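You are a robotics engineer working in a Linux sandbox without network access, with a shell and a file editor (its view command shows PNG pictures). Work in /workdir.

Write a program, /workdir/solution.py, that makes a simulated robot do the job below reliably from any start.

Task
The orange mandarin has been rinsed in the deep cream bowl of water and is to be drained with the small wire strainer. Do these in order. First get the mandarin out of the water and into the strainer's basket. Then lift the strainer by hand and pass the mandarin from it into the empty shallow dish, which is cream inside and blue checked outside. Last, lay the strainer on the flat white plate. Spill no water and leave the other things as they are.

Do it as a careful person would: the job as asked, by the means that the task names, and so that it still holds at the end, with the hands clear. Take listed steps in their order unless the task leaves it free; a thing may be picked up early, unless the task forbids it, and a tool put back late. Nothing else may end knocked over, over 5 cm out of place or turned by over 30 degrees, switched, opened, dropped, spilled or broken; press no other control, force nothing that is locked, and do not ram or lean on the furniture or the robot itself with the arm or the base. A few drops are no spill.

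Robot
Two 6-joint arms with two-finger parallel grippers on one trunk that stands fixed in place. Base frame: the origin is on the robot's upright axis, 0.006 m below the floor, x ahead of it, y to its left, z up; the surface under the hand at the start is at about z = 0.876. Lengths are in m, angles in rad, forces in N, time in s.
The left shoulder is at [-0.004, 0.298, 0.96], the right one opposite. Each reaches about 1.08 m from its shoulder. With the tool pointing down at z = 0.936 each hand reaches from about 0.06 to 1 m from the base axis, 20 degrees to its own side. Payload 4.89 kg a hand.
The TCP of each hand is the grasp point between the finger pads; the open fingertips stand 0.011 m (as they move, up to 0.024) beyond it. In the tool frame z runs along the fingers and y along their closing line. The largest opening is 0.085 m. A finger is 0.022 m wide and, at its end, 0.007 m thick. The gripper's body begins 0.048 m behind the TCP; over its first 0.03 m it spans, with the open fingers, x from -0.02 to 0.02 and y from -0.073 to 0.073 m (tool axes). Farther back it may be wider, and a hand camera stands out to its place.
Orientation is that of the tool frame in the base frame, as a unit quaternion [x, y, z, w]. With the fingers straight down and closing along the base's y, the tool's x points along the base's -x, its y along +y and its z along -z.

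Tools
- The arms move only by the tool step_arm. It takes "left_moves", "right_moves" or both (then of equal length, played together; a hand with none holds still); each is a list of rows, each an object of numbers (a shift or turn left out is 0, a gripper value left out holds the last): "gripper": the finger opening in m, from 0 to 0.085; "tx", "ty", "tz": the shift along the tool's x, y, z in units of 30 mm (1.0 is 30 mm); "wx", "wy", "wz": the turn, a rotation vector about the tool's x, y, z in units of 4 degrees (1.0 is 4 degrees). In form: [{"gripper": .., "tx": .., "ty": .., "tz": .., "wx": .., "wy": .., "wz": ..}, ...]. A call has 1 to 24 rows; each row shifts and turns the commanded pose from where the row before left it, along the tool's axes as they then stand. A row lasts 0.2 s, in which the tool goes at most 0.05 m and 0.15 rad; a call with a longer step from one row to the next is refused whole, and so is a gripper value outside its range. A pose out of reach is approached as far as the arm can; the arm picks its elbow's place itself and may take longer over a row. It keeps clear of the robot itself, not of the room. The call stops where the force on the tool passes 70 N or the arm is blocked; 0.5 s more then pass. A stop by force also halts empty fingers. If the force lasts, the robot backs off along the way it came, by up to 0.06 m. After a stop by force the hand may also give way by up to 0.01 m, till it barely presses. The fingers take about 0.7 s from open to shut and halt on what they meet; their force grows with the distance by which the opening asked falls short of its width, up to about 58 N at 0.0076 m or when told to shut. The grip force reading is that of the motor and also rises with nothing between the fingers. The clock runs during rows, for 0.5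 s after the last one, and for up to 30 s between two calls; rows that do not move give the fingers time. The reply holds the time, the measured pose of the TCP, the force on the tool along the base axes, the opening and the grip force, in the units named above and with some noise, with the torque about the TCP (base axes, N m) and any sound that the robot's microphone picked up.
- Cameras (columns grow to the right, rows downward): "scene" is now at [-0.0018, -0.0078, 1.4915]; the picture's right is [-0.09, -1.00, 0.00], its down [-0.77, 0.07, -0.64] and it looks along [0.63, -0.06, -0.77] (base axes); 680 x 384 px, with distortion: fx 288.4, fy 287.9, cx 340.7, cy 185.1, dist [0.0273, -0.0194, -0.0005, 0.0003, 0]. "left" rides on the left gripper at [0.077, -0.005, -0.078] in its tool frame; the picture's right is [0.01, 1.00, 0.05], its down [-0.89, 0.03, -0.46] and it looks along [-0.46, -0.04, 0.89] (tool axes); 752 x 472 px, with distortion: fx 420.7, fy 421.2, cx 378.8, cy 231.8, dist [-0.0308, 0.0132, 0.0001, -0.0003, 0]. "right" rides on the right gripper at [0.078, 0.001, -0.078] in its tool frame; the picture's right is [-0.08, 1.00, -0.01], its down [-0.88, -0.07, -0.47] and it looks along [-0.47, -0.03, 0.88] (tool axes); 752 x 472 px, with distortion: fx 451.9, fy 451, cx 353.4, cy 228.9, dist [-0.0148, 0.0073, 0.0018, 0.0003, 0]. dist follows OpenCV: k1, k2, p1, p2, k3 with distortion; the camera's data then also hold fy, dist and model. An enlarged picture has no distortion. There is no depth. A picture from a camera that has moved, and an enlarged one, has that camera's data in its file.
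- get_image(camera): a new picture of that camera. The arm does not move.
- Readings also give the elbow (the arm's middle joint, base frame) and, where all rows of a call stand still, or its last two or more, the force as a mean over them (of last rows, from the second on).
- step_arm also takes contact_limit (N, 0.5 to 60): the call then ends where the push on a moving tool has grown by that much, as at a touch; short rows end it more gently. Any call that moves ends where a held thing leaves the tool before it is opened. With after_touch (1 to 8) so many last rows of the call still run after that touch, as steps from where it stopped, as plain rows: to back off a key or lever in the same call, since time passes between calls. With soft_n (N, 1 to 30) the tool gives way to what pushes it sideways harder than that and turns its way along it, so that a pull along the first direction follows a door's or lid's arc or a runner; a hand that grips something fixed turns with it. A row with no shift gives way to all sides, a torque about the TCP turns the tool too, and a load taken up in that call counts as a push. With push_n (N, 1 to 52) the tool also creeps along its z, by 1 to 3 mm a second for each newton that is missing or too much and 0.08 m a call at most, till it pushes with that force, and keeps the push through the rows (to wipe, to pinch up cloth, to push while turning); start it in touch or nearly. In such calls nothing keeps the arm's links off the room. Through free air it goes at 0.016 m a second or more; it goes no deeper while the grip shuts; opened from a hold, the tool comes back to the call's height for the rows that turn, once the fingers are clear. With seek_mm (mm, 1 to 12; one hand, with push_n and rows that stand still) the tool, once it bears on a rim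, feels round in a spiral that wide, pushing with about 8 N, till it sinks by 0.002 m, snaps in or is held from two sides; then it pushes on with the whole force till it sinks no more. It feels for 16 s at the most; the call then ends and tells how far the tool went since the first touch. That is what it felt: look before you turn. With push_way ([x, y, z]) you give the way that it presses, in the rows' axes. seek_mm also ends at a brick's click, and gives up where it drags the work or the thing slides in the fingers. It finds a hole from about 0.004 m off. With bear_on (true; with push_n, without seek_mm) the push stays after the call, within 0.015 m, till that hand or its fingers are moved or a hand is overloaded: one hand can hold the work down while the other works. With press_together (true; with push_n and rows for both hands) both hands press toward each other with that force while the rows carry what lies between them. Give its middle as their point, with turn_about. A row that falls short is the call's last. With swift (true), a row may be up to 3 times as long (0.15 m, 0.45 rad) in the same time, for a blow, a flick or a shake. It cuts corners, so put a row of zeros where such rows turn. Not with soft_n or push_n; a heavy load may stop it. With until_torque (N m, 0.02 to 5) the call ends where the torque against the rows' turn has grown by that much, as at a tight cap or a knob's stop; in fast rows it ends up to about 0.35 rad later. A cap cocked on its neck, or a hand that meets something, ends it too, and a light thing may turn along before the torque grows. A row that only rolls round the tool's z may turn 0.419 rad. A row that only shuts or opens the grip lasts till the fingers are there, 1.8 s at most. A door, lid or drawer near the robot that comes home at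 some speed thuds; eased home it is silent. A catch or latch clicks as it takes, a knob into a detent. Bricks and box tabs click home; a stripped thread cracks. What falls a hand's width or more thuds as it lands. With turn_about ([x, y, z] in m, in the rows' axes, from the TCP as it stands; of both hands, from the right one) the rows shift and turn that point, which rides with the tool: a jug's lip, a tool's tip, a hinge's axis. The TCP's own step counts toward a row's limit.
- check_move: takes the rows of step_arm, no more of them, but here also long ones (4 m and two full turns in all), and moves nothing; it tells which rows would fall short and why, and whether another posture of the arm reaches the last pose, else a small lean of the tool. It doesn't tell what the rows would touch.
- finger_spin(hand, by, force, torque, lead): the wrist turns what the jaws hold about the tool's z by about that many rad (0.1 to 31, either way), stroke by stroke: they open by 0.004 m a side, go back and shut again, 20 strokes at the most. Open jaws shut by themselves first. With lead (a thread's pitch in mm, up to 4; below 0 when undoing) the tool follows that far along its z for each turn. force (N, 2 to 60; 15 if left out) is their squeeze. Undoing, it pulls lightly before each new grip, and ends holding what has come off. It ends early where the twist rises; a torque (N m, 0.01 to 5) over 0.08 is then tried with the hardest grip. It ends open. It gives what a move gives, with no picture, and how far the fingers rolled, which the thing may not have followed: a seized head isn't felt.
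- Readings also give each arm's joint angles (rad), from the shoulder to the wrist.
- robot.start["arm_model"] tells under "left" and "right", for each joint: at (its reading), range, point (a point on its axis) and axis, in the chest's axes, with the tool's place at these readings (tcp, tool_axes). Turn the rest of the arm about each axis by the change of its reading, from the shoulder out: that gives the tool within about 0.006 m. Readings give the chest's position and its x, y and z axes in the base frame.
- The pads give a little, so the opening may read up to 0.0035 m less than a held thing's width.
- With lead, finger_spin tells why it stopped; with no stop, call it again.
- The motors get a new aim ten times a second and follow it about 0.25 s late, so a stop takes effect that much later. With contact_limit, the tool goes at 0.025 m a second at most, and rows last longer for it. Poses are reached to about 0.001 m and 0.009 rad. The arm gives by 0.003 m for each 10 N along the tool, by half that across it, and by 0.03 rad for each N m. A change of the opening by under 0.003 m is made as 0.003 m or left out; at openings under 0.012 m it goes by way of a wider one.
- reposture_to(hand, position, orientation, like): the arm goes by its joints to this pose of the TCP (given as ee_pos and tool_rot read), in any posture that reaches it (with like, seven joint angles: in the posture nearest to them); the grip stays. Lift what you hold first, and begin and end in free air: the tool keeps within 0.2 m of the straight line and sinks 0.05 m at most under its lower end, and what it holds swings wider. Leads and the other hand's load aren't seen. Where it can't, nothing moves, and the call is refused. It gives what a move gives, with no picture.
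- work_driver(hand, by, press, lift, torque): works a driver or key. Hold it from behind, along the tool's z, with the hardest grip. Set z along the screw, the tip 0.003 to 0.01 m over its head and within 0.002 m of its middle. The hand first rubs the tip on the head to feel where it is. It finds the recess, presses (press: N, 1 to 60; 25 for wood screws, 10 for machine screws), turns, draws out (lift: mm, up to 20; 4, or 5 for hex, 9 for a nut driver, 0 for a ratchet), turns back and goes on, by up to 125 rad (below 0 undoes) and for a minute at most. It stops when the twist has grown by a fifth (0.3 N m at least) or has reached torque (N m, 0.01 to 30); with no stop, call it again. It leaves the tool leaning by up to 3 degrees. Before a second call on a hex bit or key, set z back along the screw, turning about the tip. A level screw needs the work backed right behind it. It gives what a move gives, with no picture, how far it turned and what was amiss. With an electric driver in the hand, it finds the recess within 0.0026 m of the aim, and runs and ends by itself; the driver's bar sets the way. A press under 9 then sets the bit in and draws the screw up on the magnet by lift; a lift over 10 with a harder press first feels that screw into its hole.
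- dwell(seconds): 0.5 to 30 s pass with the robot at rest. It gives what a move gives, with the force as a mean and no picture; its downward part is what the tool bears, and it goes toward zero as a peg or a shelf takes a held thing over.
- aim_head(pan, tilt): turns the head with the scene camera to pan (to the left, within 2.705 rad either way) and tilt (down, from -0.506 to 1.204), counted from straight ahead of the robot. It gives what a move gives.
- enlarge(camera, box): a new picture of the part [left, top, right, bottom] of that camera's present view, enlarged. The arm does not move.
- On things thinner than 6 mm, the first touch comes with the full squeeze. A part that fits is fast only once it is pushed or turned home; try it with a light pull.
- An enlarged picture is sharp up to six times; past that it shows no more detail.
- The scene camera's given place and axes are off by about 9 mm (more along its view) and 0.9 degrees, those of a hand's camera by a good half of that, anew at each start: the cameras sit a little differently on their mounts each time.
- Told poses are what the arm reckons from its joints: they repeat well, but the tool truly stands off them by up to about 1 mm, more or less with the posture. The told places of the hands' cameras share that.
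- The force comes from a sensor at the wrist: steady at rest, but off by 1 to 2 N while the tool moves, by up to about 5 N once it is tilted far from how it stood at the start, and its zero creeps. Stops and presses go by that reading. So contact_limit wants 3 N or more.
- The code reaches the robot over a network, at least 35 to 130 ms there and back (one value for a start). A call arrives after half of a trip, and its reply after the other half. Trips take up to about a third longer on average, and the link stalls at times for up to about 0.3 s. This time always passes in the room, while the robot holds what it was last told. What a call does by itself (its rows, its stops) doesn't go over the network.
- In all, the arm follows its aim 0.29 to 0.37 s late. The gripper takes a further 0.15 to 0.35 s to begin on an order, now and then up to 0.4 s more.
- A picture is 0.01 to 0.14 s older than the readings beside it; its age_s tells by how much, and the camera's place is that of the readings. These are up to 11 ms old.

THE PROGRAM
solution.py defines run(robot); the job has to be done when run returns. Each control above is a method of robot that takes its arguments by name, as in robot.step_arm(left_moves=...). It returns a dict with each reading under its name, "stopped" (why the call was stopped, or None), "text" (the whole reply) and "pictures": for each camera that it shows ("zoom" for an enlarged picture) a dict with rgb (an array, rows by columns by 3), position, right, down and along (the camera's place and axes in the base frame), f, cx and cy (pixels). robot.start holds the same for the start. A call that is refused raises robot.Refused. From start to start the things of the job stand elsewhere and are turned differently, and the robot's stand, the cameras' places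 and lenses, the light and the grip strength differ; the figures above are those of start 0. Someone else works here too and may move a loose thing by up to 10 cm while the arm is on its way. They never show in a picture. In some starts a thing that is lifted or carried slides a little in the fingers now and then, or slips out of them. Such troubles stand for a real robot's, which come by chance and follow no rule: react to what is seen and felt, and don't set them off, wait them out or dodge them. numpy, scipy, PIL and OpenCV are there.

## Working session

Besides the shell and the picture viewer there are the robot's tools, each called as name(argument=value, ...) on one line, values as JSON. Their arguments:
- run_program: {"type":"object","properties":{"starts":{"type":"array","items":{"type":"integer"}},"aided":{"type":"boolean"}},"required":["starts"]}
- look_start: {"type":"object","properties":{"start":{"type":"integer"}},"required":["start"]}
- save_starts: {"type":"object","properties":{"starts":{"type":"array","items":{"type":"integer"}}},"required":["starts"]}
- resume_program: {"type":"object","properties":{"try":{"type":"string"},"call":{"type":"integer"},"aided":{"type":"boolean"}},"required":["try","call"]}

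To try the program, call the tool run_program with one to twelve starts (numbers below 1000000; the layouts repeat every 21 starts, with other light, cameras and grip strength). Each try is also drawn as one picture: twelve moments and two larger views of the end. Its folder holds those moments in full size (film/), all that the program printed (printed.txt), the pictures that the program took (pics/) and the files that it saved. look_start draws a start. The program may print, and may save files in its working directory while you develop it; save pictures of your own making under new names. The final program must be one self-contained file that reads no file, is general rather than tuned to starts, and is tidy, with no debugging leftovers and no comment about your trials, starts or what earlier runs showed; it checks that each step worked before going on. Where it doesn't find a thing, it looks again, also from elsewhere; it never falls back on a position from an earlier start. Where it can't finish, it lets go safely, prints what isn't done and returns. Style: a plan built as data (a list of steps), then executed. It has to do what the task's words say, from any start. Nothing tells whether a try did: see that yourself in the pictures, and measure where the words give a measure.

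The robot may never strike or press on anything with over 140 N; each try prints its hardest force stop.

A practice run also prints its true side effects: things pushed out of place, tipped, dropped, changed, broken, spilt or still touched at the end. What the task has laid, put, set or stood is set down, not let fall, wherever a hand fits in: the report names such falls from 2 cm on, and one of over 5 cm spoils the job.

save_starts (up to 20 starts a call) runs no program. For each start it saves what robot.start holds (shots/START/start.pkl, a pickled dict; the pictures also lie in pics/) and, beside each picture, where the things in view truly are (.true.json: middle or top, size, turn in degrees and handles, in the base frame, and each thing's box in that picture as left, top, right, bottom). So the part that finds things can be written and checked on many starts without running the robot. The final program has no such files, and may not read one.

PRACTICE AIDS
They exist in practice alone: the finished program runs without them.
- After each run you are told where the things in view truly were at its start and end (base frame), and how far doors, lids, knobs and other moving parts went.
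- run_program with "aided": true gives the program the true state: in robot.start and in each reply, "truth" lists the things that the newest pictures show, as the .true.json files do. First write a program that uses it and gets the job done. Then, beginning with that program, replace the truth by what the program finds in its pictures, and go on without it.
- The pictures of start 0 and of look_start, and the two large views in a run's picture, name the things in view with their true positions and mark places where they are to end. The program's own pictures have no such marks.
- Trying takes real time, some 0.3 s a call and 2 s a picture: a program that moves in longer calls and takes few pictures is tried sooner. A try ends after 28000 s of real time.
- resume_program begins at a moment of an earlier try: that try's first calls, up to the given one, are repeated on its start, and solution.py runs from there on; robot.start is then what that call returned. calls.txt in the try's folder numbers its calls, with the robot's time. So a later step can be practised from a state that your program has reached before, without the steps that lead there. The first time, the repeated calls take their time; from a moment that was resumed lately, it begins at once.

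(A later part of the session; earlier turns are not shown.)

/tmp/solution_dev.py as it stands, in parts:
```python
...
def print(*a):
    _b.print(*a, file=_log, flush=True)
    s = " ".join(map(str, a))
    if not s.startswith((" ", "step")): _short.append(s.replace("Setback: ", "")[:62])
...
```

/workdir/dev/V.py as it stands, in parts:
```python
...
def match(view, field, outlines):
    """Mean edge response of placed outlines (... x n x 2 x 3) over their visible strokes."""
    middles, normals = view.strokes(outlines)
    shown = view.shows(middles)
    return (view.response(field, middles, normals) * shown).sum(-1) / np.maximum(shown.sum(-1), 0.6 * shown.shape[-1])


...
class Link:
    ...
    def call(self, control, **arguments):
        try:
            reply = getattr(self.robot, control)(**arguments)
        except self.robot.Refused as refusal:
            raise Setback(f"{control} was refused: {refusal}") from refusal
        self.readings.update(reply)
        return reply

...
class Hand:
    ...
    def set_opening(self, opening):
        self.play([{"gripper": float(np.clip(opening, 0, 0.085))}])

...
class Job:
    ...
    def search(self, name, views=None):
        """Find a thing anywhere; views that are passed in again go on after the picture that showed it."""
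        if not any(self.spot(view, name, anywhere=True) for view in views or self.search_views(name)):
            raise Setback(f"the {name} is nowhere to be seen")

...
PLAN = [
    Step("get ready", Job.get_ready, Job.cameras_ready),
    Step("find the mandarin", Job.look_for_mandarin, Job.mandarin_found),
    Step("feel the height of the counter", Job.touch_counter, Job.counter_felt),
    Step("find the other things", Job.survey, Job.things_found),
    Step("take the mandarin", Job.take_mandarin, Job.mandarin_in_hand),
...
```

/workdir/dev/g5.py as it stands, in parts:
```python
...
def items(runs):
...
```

run_program(starts=[2000,2001,2002,2003,2004,2005,2006,2007,2008,2009,2010])

```text
start 2000: the program ran to its end; ended at 220 s after 130 calls; force stops 0; side effects: none; picture: runs/060_start2000/film.png
truly, at the start (base frame, m): mandarin middle [0.457, 0.228, 0.906], turned -90.0 degrees; tea strainer middle [0.455, -0.231, 0.898], turned 153.0 degrees; checked dish middle [0.43, 0.038, 0.89], turned -72.0 degrees; side plate middle [0.786, 0.272, 0.885], turned -80.0 degrees; cereal bowl middle [0.457, 0.228, 0.909], turned -90.0 degrees; sponge middle [0.72, -0.442, 0.891]; enamel mug middle [0.668, 0.147, 0.915], turned 153.0 degrees; tea bag middle [0.647, 0.22, 0.878]; tea bag middle [0.644, 0.285, 0.878]; milk pan middle [0.831, -0.348, 0.924], turned 102.0 degrees; enamel mug middle [0.651, -0.013, 0.915], turned -170.0 degrees; draining board middle [0.669, -0.657, 0.88], turned -84.0 degrees; sugar bowl lid middle [0.865, 0.063, 0.946], turned -83.0 degrees; kettle lid middle [0.938, -0.14, 0.988], turned 87.0 degrees
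truly, at the end (base frame, m): mandarin middle [0.435, 0.035, 0.902], turned -54.0 degrees; tea strainer middle [0.783, 0.274, 0.909], turned -76.0 degrees; checked dish middle [0.43, 0.035, 0.89], turned -71.0 degrees; side plate middle [0.786, 0.272, 0.885], turned -80.0 degrees; cereal bowl middle [0.457, 0.228, 0.909], turned -90.0 degrees; dial middle [0.618, 0.664, 0.923], turned to 0.0 degrees (shut 0.0, open 355.0); kitchen timer middle [0.618, 0.664, 0.892], turned -102.0 degrees; draining board middle [0.669, -0.657, 0.88], turned -84.0 degrees
truly, parts that move: dial turns from 0 (shut) to 355 (open) degrees: 0 at the start, 0 to 0 on the way, 0 at the end; utensil drawer slides from 0 (shut) to 360 (open) mm: 0 at the start, 0 to 0 on the way, 0 at the end; linen drawer slides from 0 (shut) to 360 (open) mm: 0 at the start, 0 to 0 on the way, 0 at the end; washing-up liquid pump slides from 0 (shut) to 13 (open) mm: -0 at the start, -0 to -0 on the way, -0 at the end
step: get ready
step: find the mandarin
step: feel the height of the counter
step: find the other things
step: take the mandarin
step: set the mandarin in the basket
step: lift the strainer
step: tip the mandarin into the dish
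step: take the strainer in a hand that reaches the plate
step: lay the strainer on the plate
step: withdraw the hands
Done.

start 2001: the program ran to its end; ended at 183 s after 108 calls; force stops 0; side effects: none; picture: runs/060_start2001/film.png
truly, at the start (base frame, m): mandarin middle [0.489, 0.149, 0.892], turned -94.0 degrees; tea strainer middle [0.431, -0.289, 0.885], turned 174.0 degrees; checked dish middle [0.396, -0.112, 0.877], turned -91.0 degrees; side plate middle [0.818, 0.19, 0.871], turned -69.0 degrees; cereal bowl middle [0.489, 0.149, 0.895], turned -94.0 degrees; enamel mug middle [0.637, -0.017, 0.901], turned 172.0 degrees; tea bag middle [0.641, 0.122, 0.864]; milk pan middle [0.691, -0.408, 0.91], turned 90.0 degrees; sponge middle [0.597, -0.511, 0.88]; tea bag middle [0.651, 0.186, 0.864]; kettle lid middle [0.825, -0.268, 0.974], turned 131.0 degrees; enamel mug middle [0.681, -0.127, 0.901], turned -172.0 degrees; stove kettle middle [0.834, -0.278, 0.953], turned 131.0 degrees; main switch middle [0.854, -0.416, 0.931], turned to 48.0 degrees (shut 0.0, open 48.0); water pump switch middle [0.849, -0.461, 0.931], turned to 48.0 degrees (shut 0.0, open 48.0); fridge switch middle [0.844, -0.506, 0.931], turned to 48.0 degrees (shut 0.0, open 48.0)
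truly, at the end (base frame, m): mandarin middle [0.393, -0.122, 0.889], turned 26.0 degrees; tea strainer middle [0.813, 0.184, 0.895], turned 60.0 degrees; checked dish middle [0.394, -0.115, 0.877], turned -92.0 degrees; side plate middle [0.818, 0.19, 0.871], turned -69.0 degrees; draining board middle [0.487, -0.741, 0.867], turned -96.0 degrees; sponge middle [0.597, -0.511, 0.88]
truly, parts that move: main switch turns from 0 (shut) to 48 (open) degrees: 48 at the start, 48 to 48 on the way, 48 at the end; water pump switch turns from 0 (shut) to 48 (open) degrees: 48 at the start, 48 to 48 on the way, 48 at the end; fridge switch turns from 0 (shut) to 48 (open) degrees: 48 at the start, 48 to 48 on the way, 48 at the end; utensil drawer slides from 0 (shut) to 360 (open) mm: 0 at the start, 0 to 0 on the way, 0 at the end; dial turns from 0 (shut) to 355 (open) degrees: 0 at the start, 0 to 0 on the way, 0 at the end; linen drawer slides from 0 (shut) to 360 (open) mm: 0 at the start, 0 to 0 on the way, 0 at the end; washing-up liquid pump slides from 0 (shut) to 13 (open) mm: -0 at the start, -0 to -0 on the way, -0 at the end
step: get ready
step: find the mandarin
step: feel the height of the counter
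step: find the other things
step: take the mandarin
step: set the mandarin in the basket
step: lift the strainer
step: tip the mandarin into the dish
step: take the strainer in a hand that reaches the plate
step: lay the strainer on the plate
step: withdraw the hands
Done.

start 2002: the program ran to its end; ended at 233 s after 126 calls; force stops 0; side effects: none; picture: runs/060_start2002/film.png
truly, at the start (base frame, m): mandarin middle [0.434, 0.284, 0.905], turned -96.0 degrees; tea strainer middle [0.547, -0.17, 0.898], turned 116.0 degrees; checked dish middle [0.386, 0.007, 0.89], turned -87.0 degrees; side plate middle [0.69, 0.476, 0.884], turned 162.0 degrees; cereal bowl middle [0.434, 0.284, 0.908], turned -96.0 degrees; enamel mug middle [0.61, 0.164, 0.914], turned 155.0 degrees; tea bag middle [0.62, 0.254, 0.878]; tea bag middle [0.619, 0.319, 0.878]; enamel mug middle [0.729, 0.018, 0.914], turned -178.0 degrees; sugar bowl lid middle [0.858, 0.175, 0.95], turned -83.0 degrees; sugar bowl middle [0.858, 0.175, 0.907], turned -83.0 degrees
truly, at the end (base frame, m): mandarin middle [0.383, -0.019, 0.902], turned 41.0 degrees; tea strainer middle [0.691, 0.483, 0.908], turned -105.0 degrees; checked dish middle [0.386, 0.005, 0.89], turned -88.0 degrees; side plate middle [0.69, 0.476, 0.884], turned 162.0 degrees; cereal bowl middle [0.434, 0.284, 0.908], turned -96.0 degrees; draining board middle [0.611, -0.623, 0.88], turned -86.0 degrees; tea bag middle [0.619, 0.319, 0.878]; left igniter button middle [0.501, -0.886, 0.871], slid to -0.0 (shut 0.0, open 0.003)
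truly, parts that move: left igniter button slides from 0 (shut) to 3 (open) mm: -0 at the start, -0 to -0 on the way, -0 at the end; utensil drawer slides from 0 (shut) to 360 (open) mm: 0 at the start, 0 to 0 on the way, 0 at the end; dial turns from 0 (shut) to 355 (open) degrees: 0 at the start, 0 to 0 on the way, 0 at the end; linen drawer slides from 0 (shut) to 360 (open) mm: 0 at the start, 0 to 0 on the way, 0 at the end; aisle light switch turns from 0 (shut) to 48 (open) degrees: -0 at the start, -0 to -0 on the way, -0 at the end; washing-up liquid pump slides from 0 (shut) to 13 (open) mm: -0 at the start, -0 to -0 on the way, -0 at the end; spray bottle trigger turns from 0 (shut) to 20 (open) degrees: -0 at the start, -0 to -0 on the way, -0 at the end
step: get ready
step: find the mandarin
step: feel the height of the counter
step: find the other things
step: take the mandarin
step: set the mandarin in the basket
step: lift the strainer
step: tip the mandarin into the dish
step: take the strainer in a hand that reaches the plate
step: lay the strainer on the plate
step: withdraw the hands
Done.

start 2003: the program ran to its end; ended at 224 s after 123 calls; force stops 0; side effects: none; picture: runs/060_start2003/film.png
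truly, at the start (base frame, m): mandarin middle [0.472, 0.24, 0.904], turned -95.0 degrees; tea strainer middle [0.546, -0.201, 0.897], turned 76.0 degrees; checked dish middle [0.462, 0.035, 0.888], turned 101.0 degrees; side plate middle [0.762, 0.51, 0.883], turned 62.0 degrees; enamel mug middle [0.681, -0.038, 0.913], turned -145.0 degrees; cereal bowl middle [0.472, 0.24, 0.907], turned -95.0 degrees; kettle lid middle [0.864, -0.092, 0.986], turned 143.0 degrees; milk pan middle [0.769, -0.294, 0.921], turned 104.0 degrees; tea bag middle [0.627, 0.299, 0.876]; enamel mug middle [0.667, 0.073, 0.913], turned -145.0 degrees; tea bag middle [0.629, 0.234, 0.876]; stove kettle middle [0.875, -0.1, 0.965], turned 143.0 degrees; sponge middle [0.696, -0.437, 0.892]; linen drawer middle [0.526, -0.213, 0.744], slid to 0.0 (shut 0.0, open 0.36); main switch middle [0.938, -0.255, 0.942], turned to 48.0 degrees (shut 0.0, open 48.0); water pump switch middle [0.941, -0.3, 0.942], turned to 48.0 degrees (shut 0.0, open 48.0)
truly, at the end (base frame, m): mandarin middle [0.458, 0.016, 0.907], turned -177.0 degrees; tea strainer middle [0.761, 0.515, 0.907], turned -59.0 degrees; checked dish middle [0.462, 0.038, 0.888], turned 100.0 degrees; side plate middle [0.762, 0.51, 0.883], turned 62.0 degrees; cereal bowl middle [0.472, 0.24, 0.907], turned -95.0 degrees; draining board middle [0.637, -0.642, 0.878], turned -85.0 degrees; dial middle [0.63, 0.699, 0.921], turned to 0.0 degrees (shut 0.0, open 355.0); tea bag middle [0.627, 0.299, 0.876]
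truly, parts that move: linen drawer slides from 0 (shut) to 360 (open) mm: 0 at the start, 0 to 0 on the way, 0 at the end; main switch turns from 0 (shut) to 48 (open) degrees: 48 at the start, 48 to 48 on the way, 48 at the end; water pump switch turns from 0 (shut) to 48 (open) degrees: 48 at the start, 48 to 48 on the way, 48 at the end; dial turns from 0 (shut) to 355 (open) degrees: 0 at the start, 0 to 0 on the way, 0 at the end; utensil drawer slides from 0 (shut) to 360 (open) mm: 0 at the start, 0 to 0 on the way, 0 at the end; bench light switch turns from 0 (shut) to 48 (open) degrees: 48 at the start, 48 to 48 on the way, 48 at the end; washing-up liquid pump slides from 0 (shut) to 13 (open) mm: -0 at the start, -0 to -0 on the way, -0 at the end; spray bottle trigger turns from 0 (shut) to 20 (open) degrees: -0 at the start, -0 to -0 on the way, -0 at the end
step: get ready
step: find the mandarin
step: feel the height of the counter
step: find the other things
step: take the mandarin
step: set the mandarin in the basket
step: lift the strainer
step: tip the mandarin into the dish
step: take the strainer in a hand that reaches the plate
step: lay the strainer on the plate
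step: withdraw the hands
Done.

start 2004: the program ran to its end; ended at 236 s after 128 calls; force stops 0; side effects: none; picture: runs/060_start2004/film.png
truly, at the start (base frame, m): mandarin middle [0.503, 0.207, 0.895], turned -90.0 degrees; tea strainer middle [0.52, -0.113, 0.887], turned 138.0 degrees; checked dish middle [0.428, 0.059, 0.879], turned -82.0 degrees; side plate middle [0.81, 0.47, 0.873], turned 75.0 degrees; tea bag middle [0.66, 0.283, 0.867]; cereal bowl middle [0.503, 0.207, 0.897], turned -90.0 degrees; tea bag middle [0.662, 0.218, 0.867]; enamel mug middle [0.703, 0.138, 0.903], turned -174.0 degrees; dial middle [0.694, 0.635, 0.911], turned to 0.0 degrees (shut 0.0, open 355.0); kitchen timer middle [0.694, 0.635, 0.881], turned -63.0 degrees; washing-up liquid pump middle [0.982, 0.437, 1.035], slid to -0.0 (shut 0.0, open 0.013); enamel mug middle [0.686, -0.038, 0.903], turned -110.0 degrees; lid middle [1.01, 0.33, 1.073], turned -86.0 degrees; sugar bowl lid middle [0.85, 0.082, 0.94], turned -77.0 degrees; utensil drawer middle [0.508, 0.445, 0.734], slid to 0.0 (shut 0.0, open 0.36); lid middle [0.968, 0.18, 0.972], turned -89.0 degrees
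truly, at the end (base frame, m): mandarin middle [0.406, 0.046, 0.891], turned -23.0 degrees; tea strainer middle [0.807, 0.476, 0.897], turned -61.0 degrees; checked dish middle [0.425, 0.057, 0.879], turned -82.0 degrees; side plate middle [0.81, 0.47, 0.873], turned 75.0 degrees; cereal bowl middle [0.503, 0.207, 0.897], turned -90.0 degrees
truly, parts that move: dial turns from 0 (shut) to 355 (open) degrees: 0 at the start, 0 to 0 on the way, 0 at the end; washing-up liquid pump slides from 0 (shut) to 13 (open) mm: -0 at the start, -0 to -0 on the way, -0 at the end; utensil drawer slides from 0 (shut) to 360 (open) mm: 0 at the start, 0 to 0 on the way, 0 at the end; linen drawer slides from 0 (shut) to 360 (open) mm: 0 at the start, 0 to 0 on the way, 0 at the end; spray bottle trigger turns from 0 (shut) to 20 (open) degrees: -0 at the start, -0 to -0 on the way, -0 at the end
step: get ready
step: find the mandarin
step: feel the height of the counter
step: find the other things
step: take the mandarin
step: set the mandarin in the basket
step: lift the strainer
step: tip the mandarin into the dish
step: take the strainer in a hand that reaches the plate
step: lay the strainer on the plate
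step: withdraw the hands
Done.

start 2005: the program ran to its end; ended at 247 s after 132 calls; force stops 0; side effects: none; picture: runs/060_start2005/film.png
truly, at the start (base frame, m): mandarin middle [0.508, 0.229, 0.91], turned -98.0 degrees; tea strainer middle [0.579, -0.146, 0.902], turned 75.0 degrees; checked dish middle [0.439, 0.044, 0.894], turned 40.0 degrees; side plate middle [0.845, 0.327, 0.888], turned 79.0 degrees; cereal bowl middle [0.508, 0.229, 0.912], turned -98.0 degrees; tea bag middle [0.683, 0.238, 0.882]; tea bag middle [0.684, 0.303, 0.882]; enamel mug middle [0.764, 0.156, 0.918], turned -158.0 degrees; enamel mug middle [0.754, -0.024, 0.918], turned -130.0 degrees; milk pan middle [0.806, -0.284, 0.925], turned 68.0 degrees; sponge middle [0.72, -0.425, 0.896]; linen drawer middle [0.565, -0.204, 0.749], slid to 0.0 (shut 0.0, open 0.36); sugar bowl lid middle [0.904, 0.089, 0.952], turned -40.0 degrees
truly, at the end (base frame, m): mandarin middle [0.435, 0.04, 0.906], turned -128.0 degrees; tea strainer middle [0.844, 0.332, 0.912], turned -59.0 degrees; checked dish middle [0.439, 0.043, 0.894], turned 40.0 degrees; side plate middle [0.845, 0.327, 0.888], turned 79.0 degrees; cereal bowl middle [0.508, 0.229, 0.912], turned -98.0 degrees; draining board middle [0.66, -0.638, 0.884], turned -87.0 degrees
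truly, parts that move: linen drawer slides from 0 (shut) to 360 (open) mm: 0 at the start, 0 to 0 on the way, 0 at the end; utensil drawer slides from 0 (shut) to 360 (open) mm: 0 at the start, 0 to 0 on the way, 0 at the end; dial turns from 0 (shut) to 355 (open) degrees: 0 at the start, 0 to 0 on the way, 0 at the end; main switch turns from 0 (shut) to 48 (open) degrees: 48 at the start, 48 to 48 on the way, 48 at the end; water pump switch turns from 0 (shut) to 48 (open) degrees: 48 at the start, 48 to 48 on the way, 48 at the end; fridge switch turns from 0 (shut) to 48 (open) degrees: 48 at the start, 48 to 48 on the way, 48 at the end; washing-up liquid pump slides from 0 (shut) to 13 (open) mm: -0 at the start, -0 to -0 on the way, -0 at the end
step: get ready
step: find the mandarin
step: feel the height of the counter
step: find the other things
step: take the mandarin
step: set the mandarin in the basket
step: lift the strainer
step: tip the mandarin into the dish
step: take the strainer in a hand that reaches the plate
step: lay the strainer on the plate
step: withdraw the hands
Done.

start 2006: the program ran to its end; ended at 251 s after 132 calls; force stops 0; side effects: none; picture: runs/060_start2006/film.png
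truly, at the start (base frame, m): mandarin middle [0.583, 0.182, 0.894], turned -77.0 degrees; tea strainer middle [0.512, -0.178, 0.887], turned -77.0 degrees; checked dish middle [0.506, 0.024, 0.878], turned 87.0 degrees; side plate middle [0.892, 0.24, 0.873], turned -37.0 degrees; cereal bowl middle [0.583, 0.182, 0.897], turned -77.0 degrees; enamel mug middle [0.723, -0.128, 0.903], turned -140.0 degrees; tea bag middle [0.728, 0.157, 0.866]; tea bag middle [0.735, 0.221, 0.866]; enamel mug middle [0.708, 0.047, 0.903], turned 141.0 degrees
truly, at the end (base frame, m): mandarin middle [0.499, 0.037, 0.89], turned -73.0 degrees; tea strainer middle [0.89, 0.248, 0.897], turned -59.0 degrees; checked dish middle [0.506, 0.024, 0.878], turned 87.0 degrees; side plate middle [0.892, 0.24, 0.873], turned -37.0 degrees; draining board middle [0.605, -0.711, 0.868], turned -94.0 degrees
truly, parts that move: utensil drawer slides from 0 (shut) to 360 (open) mm: 0 at the start, 0 to 0 on the way, 0 at the end; dial turns from 0 (shut) to 355 (open) degrees: 0 at the start, 0 to 0 on the way, 0 at the end; linen drawer slides from 0 (shut) to 360 (open) mm: 0 at the start, 0 to 0 on the way, 0 at the end; washing-up liquid pump slides from 0 (shut) to 13 (open) mm: -0 at the start, -0 to -0 on the way, -0 at the end
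step: get ready
step: find the mandarin
step: feel the height of the counter
step: find the other things
step: take the mandarin
Setback: stopped in row 5 (left hand): the held thing left the tool; the commanded pose is now the measured one
Setback: the mandarin is no longer in the hand
step: take the mandarin
step: set the mandarin in the basket
step: lift the strainer
step: tip the mandarin into the dish
step: take the strainer in a hand that reaches the plate
step: lay the strainer on the plate
step: withdraw the hands
Done.

start 2007: the program ran to its end; ended at 248 s after 143 calls; force stops 0; side effects: none; picture: runs/060_start2007/film.png
truly, at the start (base frame, m): mandarin middle [0.509, 0.208, 0.901], turned -71.0 degrees; tea strainer middle [0.511, -0.236, 0.894], turned 136.0 degrees; checked dish middle [0.549, -0.004, 0.885], turned 22.0 degrees; side plate middle [0.732, 0.47, 0.88], turned 75.0 degrees; cereal bowl middle [0.509, 0.208, 0.904], turned -71.0 degrees; enamel mug middle [0.668, 0.099, 0.91], turned -149.0 degrees; tea bag middle [0.669, 0.212, 0.873]; enamel mug middle [0.728, -0.075, 0.91], turned -153.0 degrees; tea bag middle [0.668, 0.277, 0.873]; milk pan middle [0.795, -0.301, 0.919], turned 119.0 degrees; sponge middle [0.73, -0.451, 0.886]
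truly, at the end (base frame, m): mandarin middle [0.536, -0.003, 0.897], turned -79.0 degrees; tea strainer middle [0.731, 0.476, 0.904], turned -60.0 degrees; checked dish middle [0.548, -0.002, 0.885], turned 21.0 degrees; side plate middle [0.732, 0.47, 0.88], turned 75.0 degrees; cereal bowl middle [0.509, 0.208, 0.904], turned -71.0 degrees; dial middle [0.67, 0.64, 0.918], turned to 0.0 degrees (shut 0.0, open 355.0)
truly, parts that move: dial turns from 0 (shut) to 355 (open) degrees: 0 at the start, 0 to 0 on the way, 0 at the end; utensil drawer slides from 0 (shut) to 360 (open) mm: 0 at the start, 0 to 0 on the way, 0 at the end; linen drawer slides from 0 (shut) to 360 (open) mm: 0 at the start, 0 to 0 on the way, 0 at the end; washing-up liquid pump slides from 0 (shut) to 13 (open) mm: -0 at the start, -0 to -0 on the way, -0 at the end; spray bottle trigger turns from 0 (shut) to 20 (open) degrees: -0 at the start, -0 to -0 on the way, -0 at the end
step: get ready
step: find the mandarin
step: feel the height of the counter
step: find the other things
step: take the mandarin
step: set the mandarin in the basket
step: lift the strainer
step: tip the mandarin into the dish
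step: take the strainer in a hand that reaches the plate
step: lay the strainer on the plate
step: withdraw the hands
Done.

start 2008: the program ran to its end; ended at 185 s after 106 calls; force stops 0; side effects: none; picture: runs/060_start2008/film.png
truly, at the start (base frame, m): mandarin middle [0.469, 0.233, 0.898], turned -95.0 degrees; tea strainer middle [0.511, -0.107, 0.89], turned 35.0 degrees; checked dish middle [0.406, 0.056, 0.882], turned -28.0 degrees; side plate middle [0.725, 0.412, 0.876], turned -74.0 degrees; cereal bowl middle [0.469, 0.233, 0.9], turned -95.0 degrees; tea bag middle [0.656, 0.281, 0.87]; enamel mug middle [0.763, -0.006, 0.906], turned 171.0 degrees; tea bag middle [0.652, 0.216, 0.87]; enamel mug middle [0.684, 0.128, 0.906], turned 109.0 degrees; kettle lid middle [0.901, -0.155, 0.979], turned 78.0 degrees; milk pan middle [0.745, -0.374, 0.915], turned 65.0 degrees; linen drawer middle [0.512, -0.22, 0.737], slid to 0.0 (shut 0.0, open 0.36); sponge middle [0.658, -0.449, 0.883]; stove kettle middle [0.898, -0.168, 0.958], turned 78.0 degrees; dial middle [0.709, 0.659, 0.914], turned to 0.0 degrees (shut 0.0, open 355.0)
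truly, at the end (base frame, m): mandarin middle [0.4, 0.065, 0.894], turned 53.0 degrees; tea strainer middle [0.73, 0.404, 0.9], turned 119.0 degrees; checked dish middle [0.406, 0.059, 0.882], turned -28.0 degrees; side plate middle [0.725, 0.412, 0.876], turned -74.0 degrees; cereal bowl middle [0.469, 0.233, 0.9], turned -95.0 degrees; draining board middle [0.585, -0.658, 0.872], turned -90.0 degrees
truly, parts that move: linen drawer slides from 0 (shut) to 360 (open) mm: 0 at the start, 0 to 0 on the way, 0 at the end; dial turns from 0 (shut) to 355 (open) degrees: 0 at the start, 0 to 0 on the way, 0 at the end; utensil drawer slides from 0 (shut) to 360 (open) mm: 0 at the start, 0 to 0 on the way, 0 at the end; washing-up liquid pump slides from 0 (shut) to 13 (open) mm: -0 at the start, -0 to -0 on the way, -0 at the end; spray bottle trigger turns from 0 (shut) to 20 (open) degrees: -0 at the start, -0 to -0 on the way, -0 at the end
step: get ready
step: find the mandarin
step: feel the height of the counter
step: find the other things
step: take the mandarin
step: set the mandarin in the basket
step: lift the strainer
step: tip the mandarin into the dish
step: take the strainer in a hand that reaches the plate
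step: lay the strainer on the plate
step: withdraw the hands
Done.

start 2009: the program ran to its end; ended at 222 s after 125 calls; force stops 0; side effects: none; picture: runs/060_start2009/film.png
truly, at the start (base frame, m): mandarin middle [0.517, 0.094, 0.894], turned -85.0 degrees; tea strainer middle [0.448, -0.359, 0.887], turned 36.0 degrees; checked dish middle [0.484, -0.102, 0.878], turned -58.0 degrees; side plate middle [0.858, 0.235, 0.873], turned 83.0 degrees; cereal bowl middle [0.517, 0.094, 0.897], turned -85.0 degrees; enamel mug middle [0.682, -0.217, 0.903], turned 173.0 degrees
truly, at the end (base frame, m): mandarin middle [0.476, -0.107, 0.89], turned 172.0 degrees; tea strainer middle [0.854, 0.241, 0.897], turned -60.0 degrees; checked dish middle [0.487, -0.103, 0.878], turned -56.0 degrees; side plate middle [0.858, 0.235, 0.873], turned 83.0 degrees; draining board middle [0.541, -0.795, 0.868], turned -94.0 degrees; sponge middle [0.628, -0.592, 0.879]
truly, parts that move: utensil drawer slides from 0 (shut) to 360 (open) mm: 0 at the start, 0 to 0 on the way, 0 at the end; dial turns from 0 (shut) to 355 (open) degrees: 0 at the start, 0 to 0 on the way, 0 at the end; linen drawer slides from 0 (shut) to 360 (open) mm: 0 at the start, 0 to 0 on the way, 0 at the end; washing-up liquid pump slides from 0 (shut) to 13 (open) mm: -0 at the start, -0 to -0 on the way, -0 at the end; spray bottle trigger turns from 0 (shut) to 20 (open) degrees: -0 at the start, -0 to -0 on the way, -0 at the end
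step: get ready
step: find the mandarin
step: feel the height of the counter
step: find the other things
step: take the mandarin
step: set the mandarin in the basket
step: lift the strainer
step: tip the mandarin into the dish
step: take the strainer in a hand that reaches the plate
step: lay the strainer on the plate
step: withdraw the hands
Done.

start 2010: the program ran to its end; ended at 186 s after 108 calls; force stops 0; side effects: none; picture: runs/060_start2010/film.png
truly, at the start (base frame, m): mandarin middle [0.423, 0.235, 0.906], turned -96.0 degrees; tea strainer middle [0.448, -0.123, 0.899], turned -93.0 degrees; checked dish middle [0.406, 0.08, 0.89], turned 94.0 degrees; side plate middle [0.669, 0.467, 0.885], turned 7.0 degrees; tea bag middle [0.601, 0.311, 0.878]; tea bag middle [0.604, 0.246, 0.878]; cereal bowl middle [0.423, 0.235, 0.909], turned -96.0 degrees; enamel mug middle [0.669, 0.166, 0.915], turned 113.0 degrees; sponge middle [0.677, -0.415, 0.891]; sugar bowl lid middle [0.807, 0.122, 0.957], turned -56.0 degrees; enamel mug middle [0.612, -0.023, 0.915], turned -112.0 degrees; sugar bowl middle [0.807, 0.122, 0.91], turned -56.0 degrees; milk pan middle [0.824, -0.3, 0.924], turned 105.0 degrees
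truly, at the end (base frame, m): mandarin middle [0.383, 0.081, 0.902], turned 128.0 degrees; tea strainer middle [0.674, 0.46, 0.909], turned 135.0 degrees; checked dish middle [0.404, 0.079, 0.89], turned 94.0 degrees; side plate middle [0.669, 0.467, 0.885], turned 7.0 degrees; cereal bowl middle [0.423, 0.235, 0.909], turned -96.0 degrees; draining board middle [0.626, -0.63, 0.88], turned -84.0 degrees; dial middle [0.583, 0.718, 0.923], turned to 0.0 degrees (shut 0.0, open 355.0); tea bag middle [0.601, 0.311, 0.878]; kitchen timer middle [0.583, 0.718, 0.892], turned -47.0 degrees
truly, parts that move: dial turns from 0 (shut) to 355 (open) degrees: 0 at the start, 0 to 0 on the way, 0 at the end; utensil drawer slides from 0 (shut) to 360 (open) mm: 0 at the start, 0 to 0 on the way, 0 at the end; linen drawer slides from 0 (shut) to 360 (open) mm: 0 at the start, 0 to 0 on the way, 0 at the end; washing-up liquid pump slides from 0 (shut) to 13 (open) mm: -0 at the start, -0 to -0 on the way, -0 at the end; spray bottle trigger turns from 0 (shut) to 20 (open) degrees: -0 at the start, -0 to -0 on the way, -0 at the end
step: get ready
step: find the mandarin
step: feel the height of the counter
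step: find the other things
step: take the mandarin
step: set the mandarin in the basket
step: lift the strainer
step: tip the mandarin into the dish
step: take the strainer in a hand that reaches the plate
step: lay the strainer on the plate
step: withdraw the hands
Done.
```

View /workdir/runs/060_start2006/film.png

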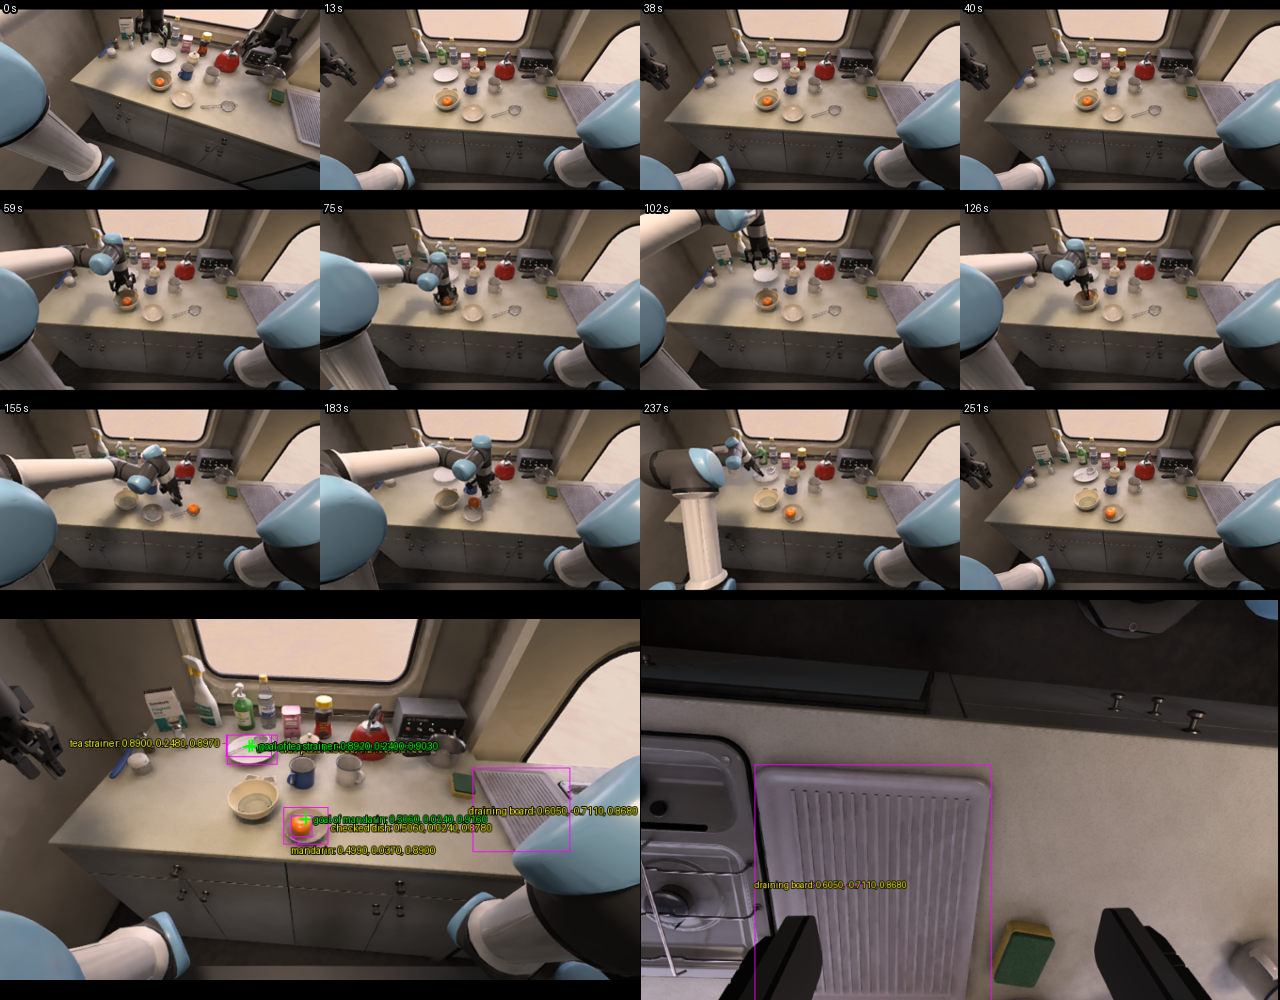

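View /workdir/runs/060_start2003/film.png

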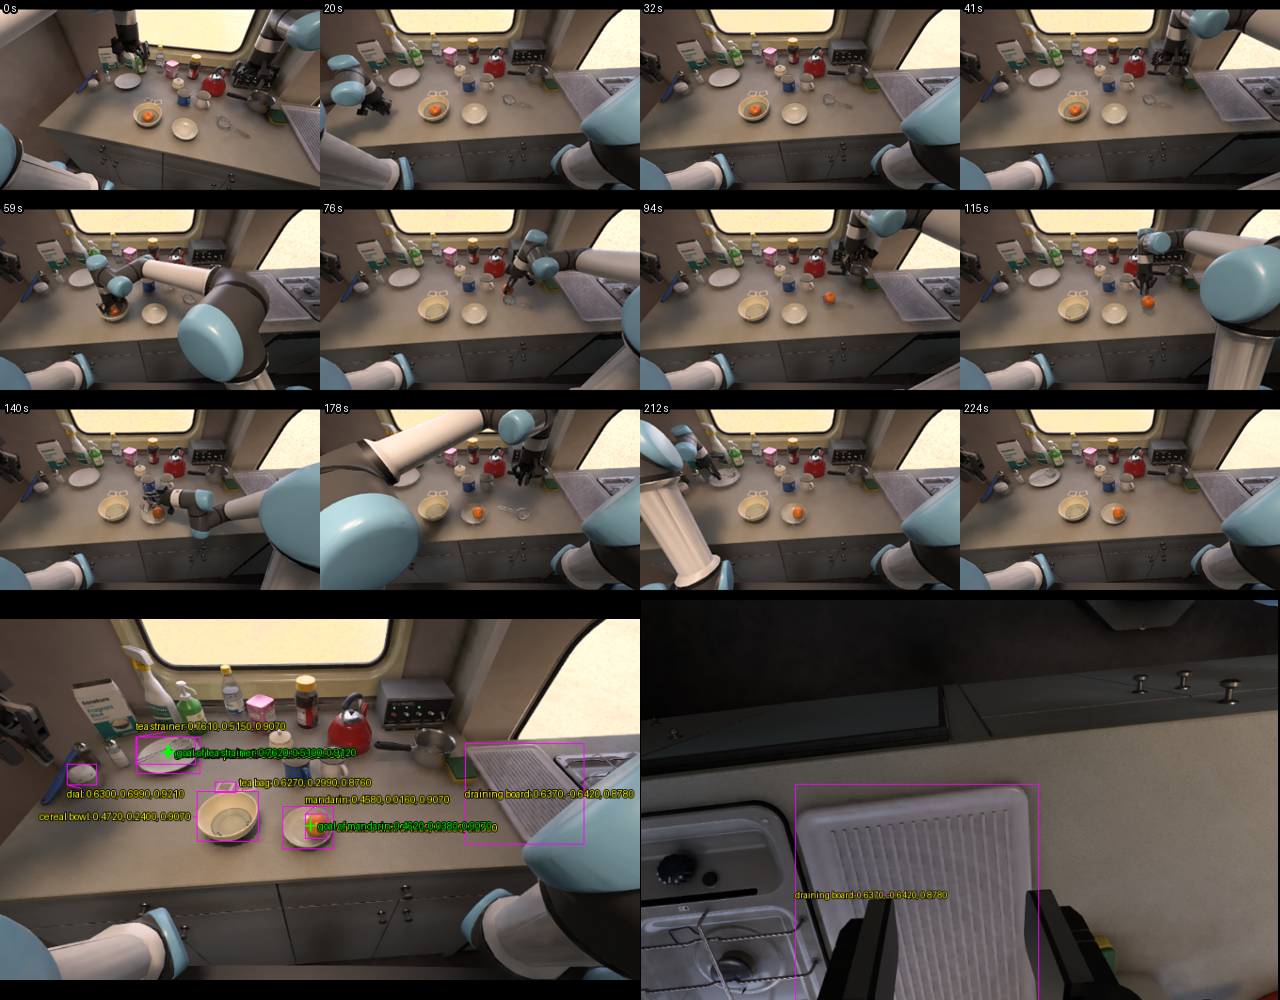

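```bash
cd /workdir; sed -n 36,62p runs/060_start2006/calls.txt | tr '\n' ';'; cat > solution.py <<'E'
def run(robot):
    r = robot.start
    out = []
    for k in range(7):
        out.append("t%.1f %.1f/%.1f %s" % (r["t"], 1e3 * r["left_grip_width"], r["left_grasp_force"], (r.get("stopped") or "")[28:45]))
        r = robot.dwell(seconds=0.5) if k < 3 else robot.step_arm(left_moves=[{"tz": 0}])
    print(" | ".join(out))
E
```

```text
36 56.4 s step_arm;37 56.5 s get_image;38 58.9 s step_arm;39 59.1 s get_image;40 63.4 s step_arm;41 64.8 s step_arm;42 66.2 s step_arm;43 67.4 s step_arm;44 68.6 s step_arm;45 69.8 s step_arm;46 71.2 s step_arm;47 72.3 s step_arm;48 73.7 s step_arm;49 74.8 s step_arm;50 76.2 s step_arm;51 77.6 s step_arm;52 79.0 s step_arm;53 81.1 s step_arm;54 82.6 s step_arm;55 85.3 s step_arm;56 85.5 s get_image;57 88.9 s step_arm;58 92.7 s step_arm;59 92.8 s get_image;60 94.7 s step_arm;61 98.5 s step_arm;62 101.7 s step_arm;
```

resume_program(try="059_start1075", call=52)

```text
start 1075: the program ran to its end; ended at 82 s after 7 calls; force stops 0; side effects: the hand isn't clear of mandarin; picture: runs/061_start1075/film.png
truly, at the start (base frame, m): mandarin middle [0.493, 0.228, 0.9], turned -97.0 degrees; tea strainer middle [0.455, -0.2, 0.893], turned 156.0 degrees; checked dish middle [0.415, 0.047, 0.885], turned 176.0 degrees; side plate middle [0.781, 0.356, 0.879], turned 150.0 degrees; cereal bowl middle [0.493, 0.228, 0.903], turned -97.0 degrees; enamel mug middle [0.671, -0.027, 0.909], turned -131.0 degrees; enamel mug middle [0.679, 0.134, 0.909], turned -174.0 degrees; tea bag middle [0.644, 0.226, 0.872]; sponge middle [0.647, -0.431, 0.886]; tea bag middle [0.645, 0.291, 0.872]; milk pan middle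 [0.735, -0.305, 0.916], turned 133.0 degrees; linen drawer middle [0.526, -0.217, 0.74], slid to 0.0 (shut 0.0, open 0.36); kettle lid middle [0.905, -0.097, 0.982], turned 63.0 degrees; stove kettle middle [0.899, -0.109, 0.961], turned 63.0 degrees
truly, at the end (base frame, m): mandarin middle [0.493, 0.228, 0.9], turned -97.0 degrees; tea strainer middle [0.455, -0.2, 0.893], turned 156.0 degrees; checked dish middle [0.415, 0.047, 0.885], turned 176.0 degrees; side plate middle [0.781, 0.356, 0.879], turned 150.0 degrees; cereal bowl middle [0.493, 0.228, 0.903], turned -97.0 degrees; tea bag middle [0.644, 0.226, 0.872]; tea bag middle [0.645, 0.291, 0.872]; enamel mug middle [0.679, 0.134, 0.909], turned -174.0 degrees; utensil drawer middle [0.498, 0.458, 0.74], slid to 0.0 (shut 0.0, open 0.36); enamel mug middle [0.671, -0.027, 0.909], turned -131.0 degrees; sugar bowl middle [0.875, 0.132, 0.9], turned -68.0 degrees; sugar bowl lid middle [0.875, 0.132, 0.941], turned -68.0 degrees; draining board middle [0.621, -0.65, 0.874], turned -87.0 degrees
truly, parts that move: linen drawer slides from 0 (shut) to 360 (open) mm: 0 at the start, 0 to 0 on the way, 0 at the end; dial turns from 0 (shut) to 355 (open) degrees: 0 at the start, 0 to 0 on the way, 0 at the end; utensil drawer slides from 0 (shut) to 360 (open) mm: 0 at the start, 0 to 0 on the way, 0 at the end
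t75.6 56.7/45.3  | t76.7 58.9/0.1  | t77.8 58.9/0.0  | t78.9 58.9/0.0  | t79.5 58.9/0.0 : the held thing  | t80.4 58.9/0.1  | t81.3 58.9/0.1
```

```bash
cd /workdir; cat solution.py; ls runs | tail -3; cmp dev/V.py runs/060_start2006/solution.py && echo "V.py is the tested final build"
```

```text
def run(robot):
    r = robot.start
    out = []
    for k in range(7):
        out.append("t%.1f %.1f/%.1f %s" % (r["t"], 1e3 * r["left_grip_width"], r["left_grasp_force"], (r.get("stopped") or "")[28:45]))
        r = robot.dwell(seconds=0.5) if k < 3 else robot.step_arm(left_moves=[{"tz": 0}])
    print(" | ".join(out))
060_start2009
060_start2010
061_start1075
V.py is the tested final build
```

resume_program(try="060_start2006", call=53)

```text
start 2006: the program ran to its end; ended at 89 s after 7 calls; force stops 0; side effects: mandarin is still touched; picture: runs/062_start2006/film.png
truly, at the start (base frame, m): mandarin middle [0.583, 0.182, 0.894], turned -77.0 degrees; tea strainer middle [0.512, -0.178, 0.887], turned -77.0 degrees; checked dish middle [0.506, 0.024, 0.878], turned 87.0 degrees; side plate middle [0.892, 0.24, 0.873], turned -37.0 degrees; cereal bowl middle [0.583, 0.182, 0.897], turned -77.0 degrees; enamel mug middle [0.723, -0.128, 0.903], turned -140.0 degrees; tea bag middle [0.728, 0.157, 0.866]; tea bag middle [0.735, 0.221, 0.866]; enamel mug middle [0.708, 0.047, 0.903], turned 141.0 degrees
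truly, at the end (base frame, m): mandarin middle [0.583, 0.182, 0.894], turned -77.0 degrees; tea strainer middle [0.512, -0.178, 0.887], turned -77.0 degrees; checked dish middle [0.506, 0.024, 0.878], turned 87.0 degrees; side plate middle [0.892, 0.24, 0.873], turned -37.0 degrees; cereal bowl middle [0.583, 0.182, 0.897], turned -77.0 degrees; tea bag middle [0.728, 0.157, 0.866]; tea bag middle [0.735, 0.221, 0.866]; enamel mug middle [0.708, 0.047, 0.903], turned 141.0 degrees; utensil drawer middle [0.609, 0.404, 0.734], slid to 0.0 (shut 0.0, open 0.36); enamel mug middle [0.723, -0.128, 0.903], turned -140.0 degrees; sugar bowl middle [0.886, 0.016, 0.895], turned -108.0 degrees; sugar bowl lid middle [0.886, 0.016, 0.937], turned -108.0 degrees; draining board middle [0.605, -0.711, 0.868], turned -94.0 degrees; tea tin middle [1.023, 0.091, 0.917], turned -86.0 degrees
truly, parts that move: utensil drawer slides from 0 (shut) to 360 (open) mm: 0 at the start, 0 to 0 on the way, 0 at the end; dial turns from 0 (shut) to 355 (open) degrees: 0 at the start, 0 to 0 on the way, 0 at the end; linen drawer slides from 0 (shut) to 360 (open) mm: 0 at the start, 0 to 0 on the way, 0 at the end
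t81.1 60.3/4.4 : the held thing  | t82.3 68.4/0.1  | t83.4 60.0/5.6  | t84.6 60.0/5.4  | t85.5 60.0/5.4  | t86.5 60.0/5.5  | t87.5 60.0/5.6
```

```bash
cd /workdir; cp dev/V.py solution.py; for f in $(grep -l "held thing left" runs/*/log.txt); do python3 - "$f" <<'E'
import sys,re
f=sys.argv[1]; L=open(f).read().split('\n'); step=''; prev=None; out=[]
rows=[(i,l) for i,l in enumerate(L)]
for i,l in rows:
    if l.startswith('step:'): step=l[6:24]
    m=re.search(r'#(\d+) t(\d+) \w+ rows (\d+) \[.*?\] w (\S+) (\S+)',l)
    if m:
        if 'held thing left' in l:
            nxt=next((re.search(r' w (\S+) (\S+)',x) for x in L[i+1:] if ' rows ' in x),None)
            out.append('%s r%s: %.0f/%s>%.0f/%s>%s'%(step,m[3],1e3*float(prev[4]) if prev else -1,prev[5] if prev else '',1e3*float(m[4]),m[5],'%.0f'%(1e3*float(nxt[1])) if nxt else ''))
        prev=m
print(f[5:-8],' | '.join(out)[:200])
E
done | tail -45
```

```text
010_start4 take the mandarin r1: 61/0.7>58/0.1>56
010_start7 take the mandarin r1: 61/1.1>57/0.1>55
029_start1003 tip the mandarin i r24: 18/18.1>0/18.4>0 | tip the mandarin i r24: 18/18.8>0/15.9>0
029_start1005 tip the mandarin i r24: 18/52.1>3/1.1>0
030_start1013 tip the mandarin i r24: 18/63.2>0/58.9>0 | take the strainer  r14: 18/73.4>0/41.2>0
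030_start1018 tip the mandarin i r24: 18/87.3>0/65.9>0
031_start1003 tip the mandarin i r24: 18/18.0>0/14.6>0
032_start1003 lay the strainer o r24: 18/18.0>0/19.5>0
032_start1021 lift the strainer r6: 18/42.8>0/32.5>0
034_start1036 tip the mandarin i r24: 18/43.8>0/33.2>0 | lay the strainer o r24: 18/43.7>0/25.4>0
035_start1045 take the strainer  r6: 18/32.5>6/1.8>0
035_start1048 tip the mandarin i r9: 18/37.8>0/6.3>0 | tip the mandarin i r20: 18/37.9>0/30.5>0
036_start0 
036_start1 
036_start2 
036_start3 
036_start4 
036_start5 
036_start6 
036_start7 
037_start10 
037_start11 
037_start12 
037_start13 
037_start14 
037_start15 
037_start8 
037_start9 
038_start10 
038_start11 
038_start12 
038_start13 
038_start8 
044_start11 take the strainer  r1: 16/1.9>0/49.0>20
046_start1057 take the mandarin r12: 50/39.5>56/0.0>56
054_start1032 take the mandarin r1: 63/0.1>61/1.0>63
054_start1057 take the mandarin r1: 62/0.0>59/0.1>62
056_start1057 
059_start1069 take the mandarin r1: 64/0.1>61/1.5>65 | take the mandarin r1: 62/0.0>66/0.0>70 | take the mandarin r1: 60/0.0>64/0.0>69
059_start1071 take the mandarin r1: 65/0.0>68/2.1>72 | take the mandarin r1: 72/0.1>64/2.3>68
059_start1075 take the mandarin r13: 57/45.1>59/0.1>59
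059_start1076 take the mandarin r1: 64/0.0>60/8.4>60 | tip the mandarin i r24: 18/45.1>0/1.7>0 | tip the mandarin i r24: 18/45.1>0/35.4>0
```

```bash
cd /workdir/dev; cat slips.py; cat > sl2.py <<'E'
import glob,re,sys,collections
R=collections.defaultdict(list)
for f in sorted(glob.glob('../runs/*/log.txt')):
    run,st=f.split('/')[2].split('_start'); st=int(st)
    if st<1000: continue
    L=open(f).read().split('\n')
    if not any(l.startswith('step: lay') for l in L) or not L[0:8] or not any(l.startswith('step: get ready') for l in L): continue
    step='';ev='';last=None
    for l in L:
        if l.startswith('step:'):
            step=l[6:]
            if step.startswith(('lift','take')): last=None
        if 'held thing left' in l: ev+= ('p' if ' rows 1 ' in l else 'M') if step.startswith(('take the m','set the')) else 'S'; last=None
        if 'choose the strainer' in l: last=None
        m=re.match(r'  grip strainer \[(.*?)\] \[(\S+)',l)
        if m:
            if last is not None and abs(float(m[2])-last)>4: ev+='s'
            last=float(m[2])
    R[st].append(run+':'+(ev or '-'))
n=0
for st,v in sorted(R.items()):
    if any(x[-1]!='-' for x in v): print(st,*v)
    else: n+=1
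print(n,'quiet of',len(R))
E
python3 sl2.py; grep -n -A12 "def take_mandarin" bak46/p6_job.py | tail -1; grep -n -A9 "reach_into(grasp, 0.06" bak46/p6_job.py
```

```text
import glob,re,sys
for f in sorted(glob.glob('/workdir/runs/%s/log.txt'%(sys.argv[1] if len(sys.argv)>1 else '*'))):
    L=open(f).read().split('\n')
    for i,l in enumerate(L):
        if l.startswith('    #') and 'left the tool' in l:
            print('==',f.split('/')[-2])
            # previous arm call and truths
            j=max(k for k in range(i) if L[k].startswith('    #') and 'rows' in L[k])
            ps=[L[k] for k in range(j) if 'truth strainer' in L[k]][-1:]
            print(*ps); print(L[j][:130])
            for k in range(j+1,i+4):
                if 'truth strainer' in L[k] or 'truth mand' in L[k] or k==i: print(L[k][:150])
1001 029:s
1002 029:s
1003 029:SSSSs 031:SSs 032:sSS 054:s
1004 029:s
1005 029:SS 031:-
1006 029:s
1007 029:s
1008 030:s
1009 030:s
1010 030:s
1011 030:s
1012 030:s
1013 030:SSsSS 031:ss
1014 030:- 031:s
1016 030:ss
1017 030:s
1018 031:s 032:ss
1019 030:s
1020 031:ss
1021 032:SSss
1024 032:ss
1025 033:s
1027 033:ss
1028 033:s
1029 033:ss
1030 033:ss
1032 033:s 054:p
1033 033:ss
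1034 033:s
1035 033:s
1036 033:ss 034:SSsSS
1039 034:s
1044 035:ss
1045 035:SSs
1046 035:ss
1052 035:s
1053 046:s 054:-
1054 046:s
1057 054:ps 059:s
1059 046:s
1062 046:s
1069 059:ppp
1071 059:pps
1075 059:MM
1076 059:pSSsS
25 quiet of 70
520-        hand.reach_into(grasp, 0.06, "mandarin")
520:        hand.reach_into(grasp, 0.06, "mandarin")
521-        for opening in np.arange(2 * FRUIT_RADIUS - FRUIT_SQUASH, 0.04, -0.003):
522-            hand.set_opening(opening)
523-            if hand.squeeze > FIRM_HOLD:
524-                break
525-        else:
526-            raise Setback("the fingers missed the mandarin")
527-        held = shift(*place(inverse(hand.tool) @ self.things.pop("mandarin"))) @ turn(np.pi * X)
528-        hand.load = Load("mandarin", held, FRUIT_BODY, FRUIT_BODY - 0.02 * Z)
529-        self.rise(0.06, SLOW)
```

```bash
cd /workdir/dev; cat V.py > ../solution.py; cat >> ../solution.py <<'E'


def _probe(self, width, squeeze):
    out = []
    for k in range(16):
        opening = (0.0594, 0.0588)[k % 2]
        self.set_opening(0.065)
        self.set_opening(opening)
        seen = [(self.opening, self.squeeze)]
        for _ in range(2):
            self.link.call("dwell", seconds=0.5)
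            seen.append((self.opening, self.squeeze))
        if np.ptp([w for w, f in seen]) > 0.001:
            out.append("[%.1f: " % (1e3 * opening) + " ".join("%.1f/%.0f" % (1e3 * w, f) for w, f in seen) + "]")
        else:
            out.append("%.0f" % seen[-1][1])
    print(" ".join(out))
    raise StopIteration
Hand.pinch = _probe


def run(robot):
    job = Job(robot)
    try:
        for step in PLAN[:5]:
            step.act(job)
    except (StopIteration, Setback) as e:
        print(e)
E
```

```text
(no output)
```

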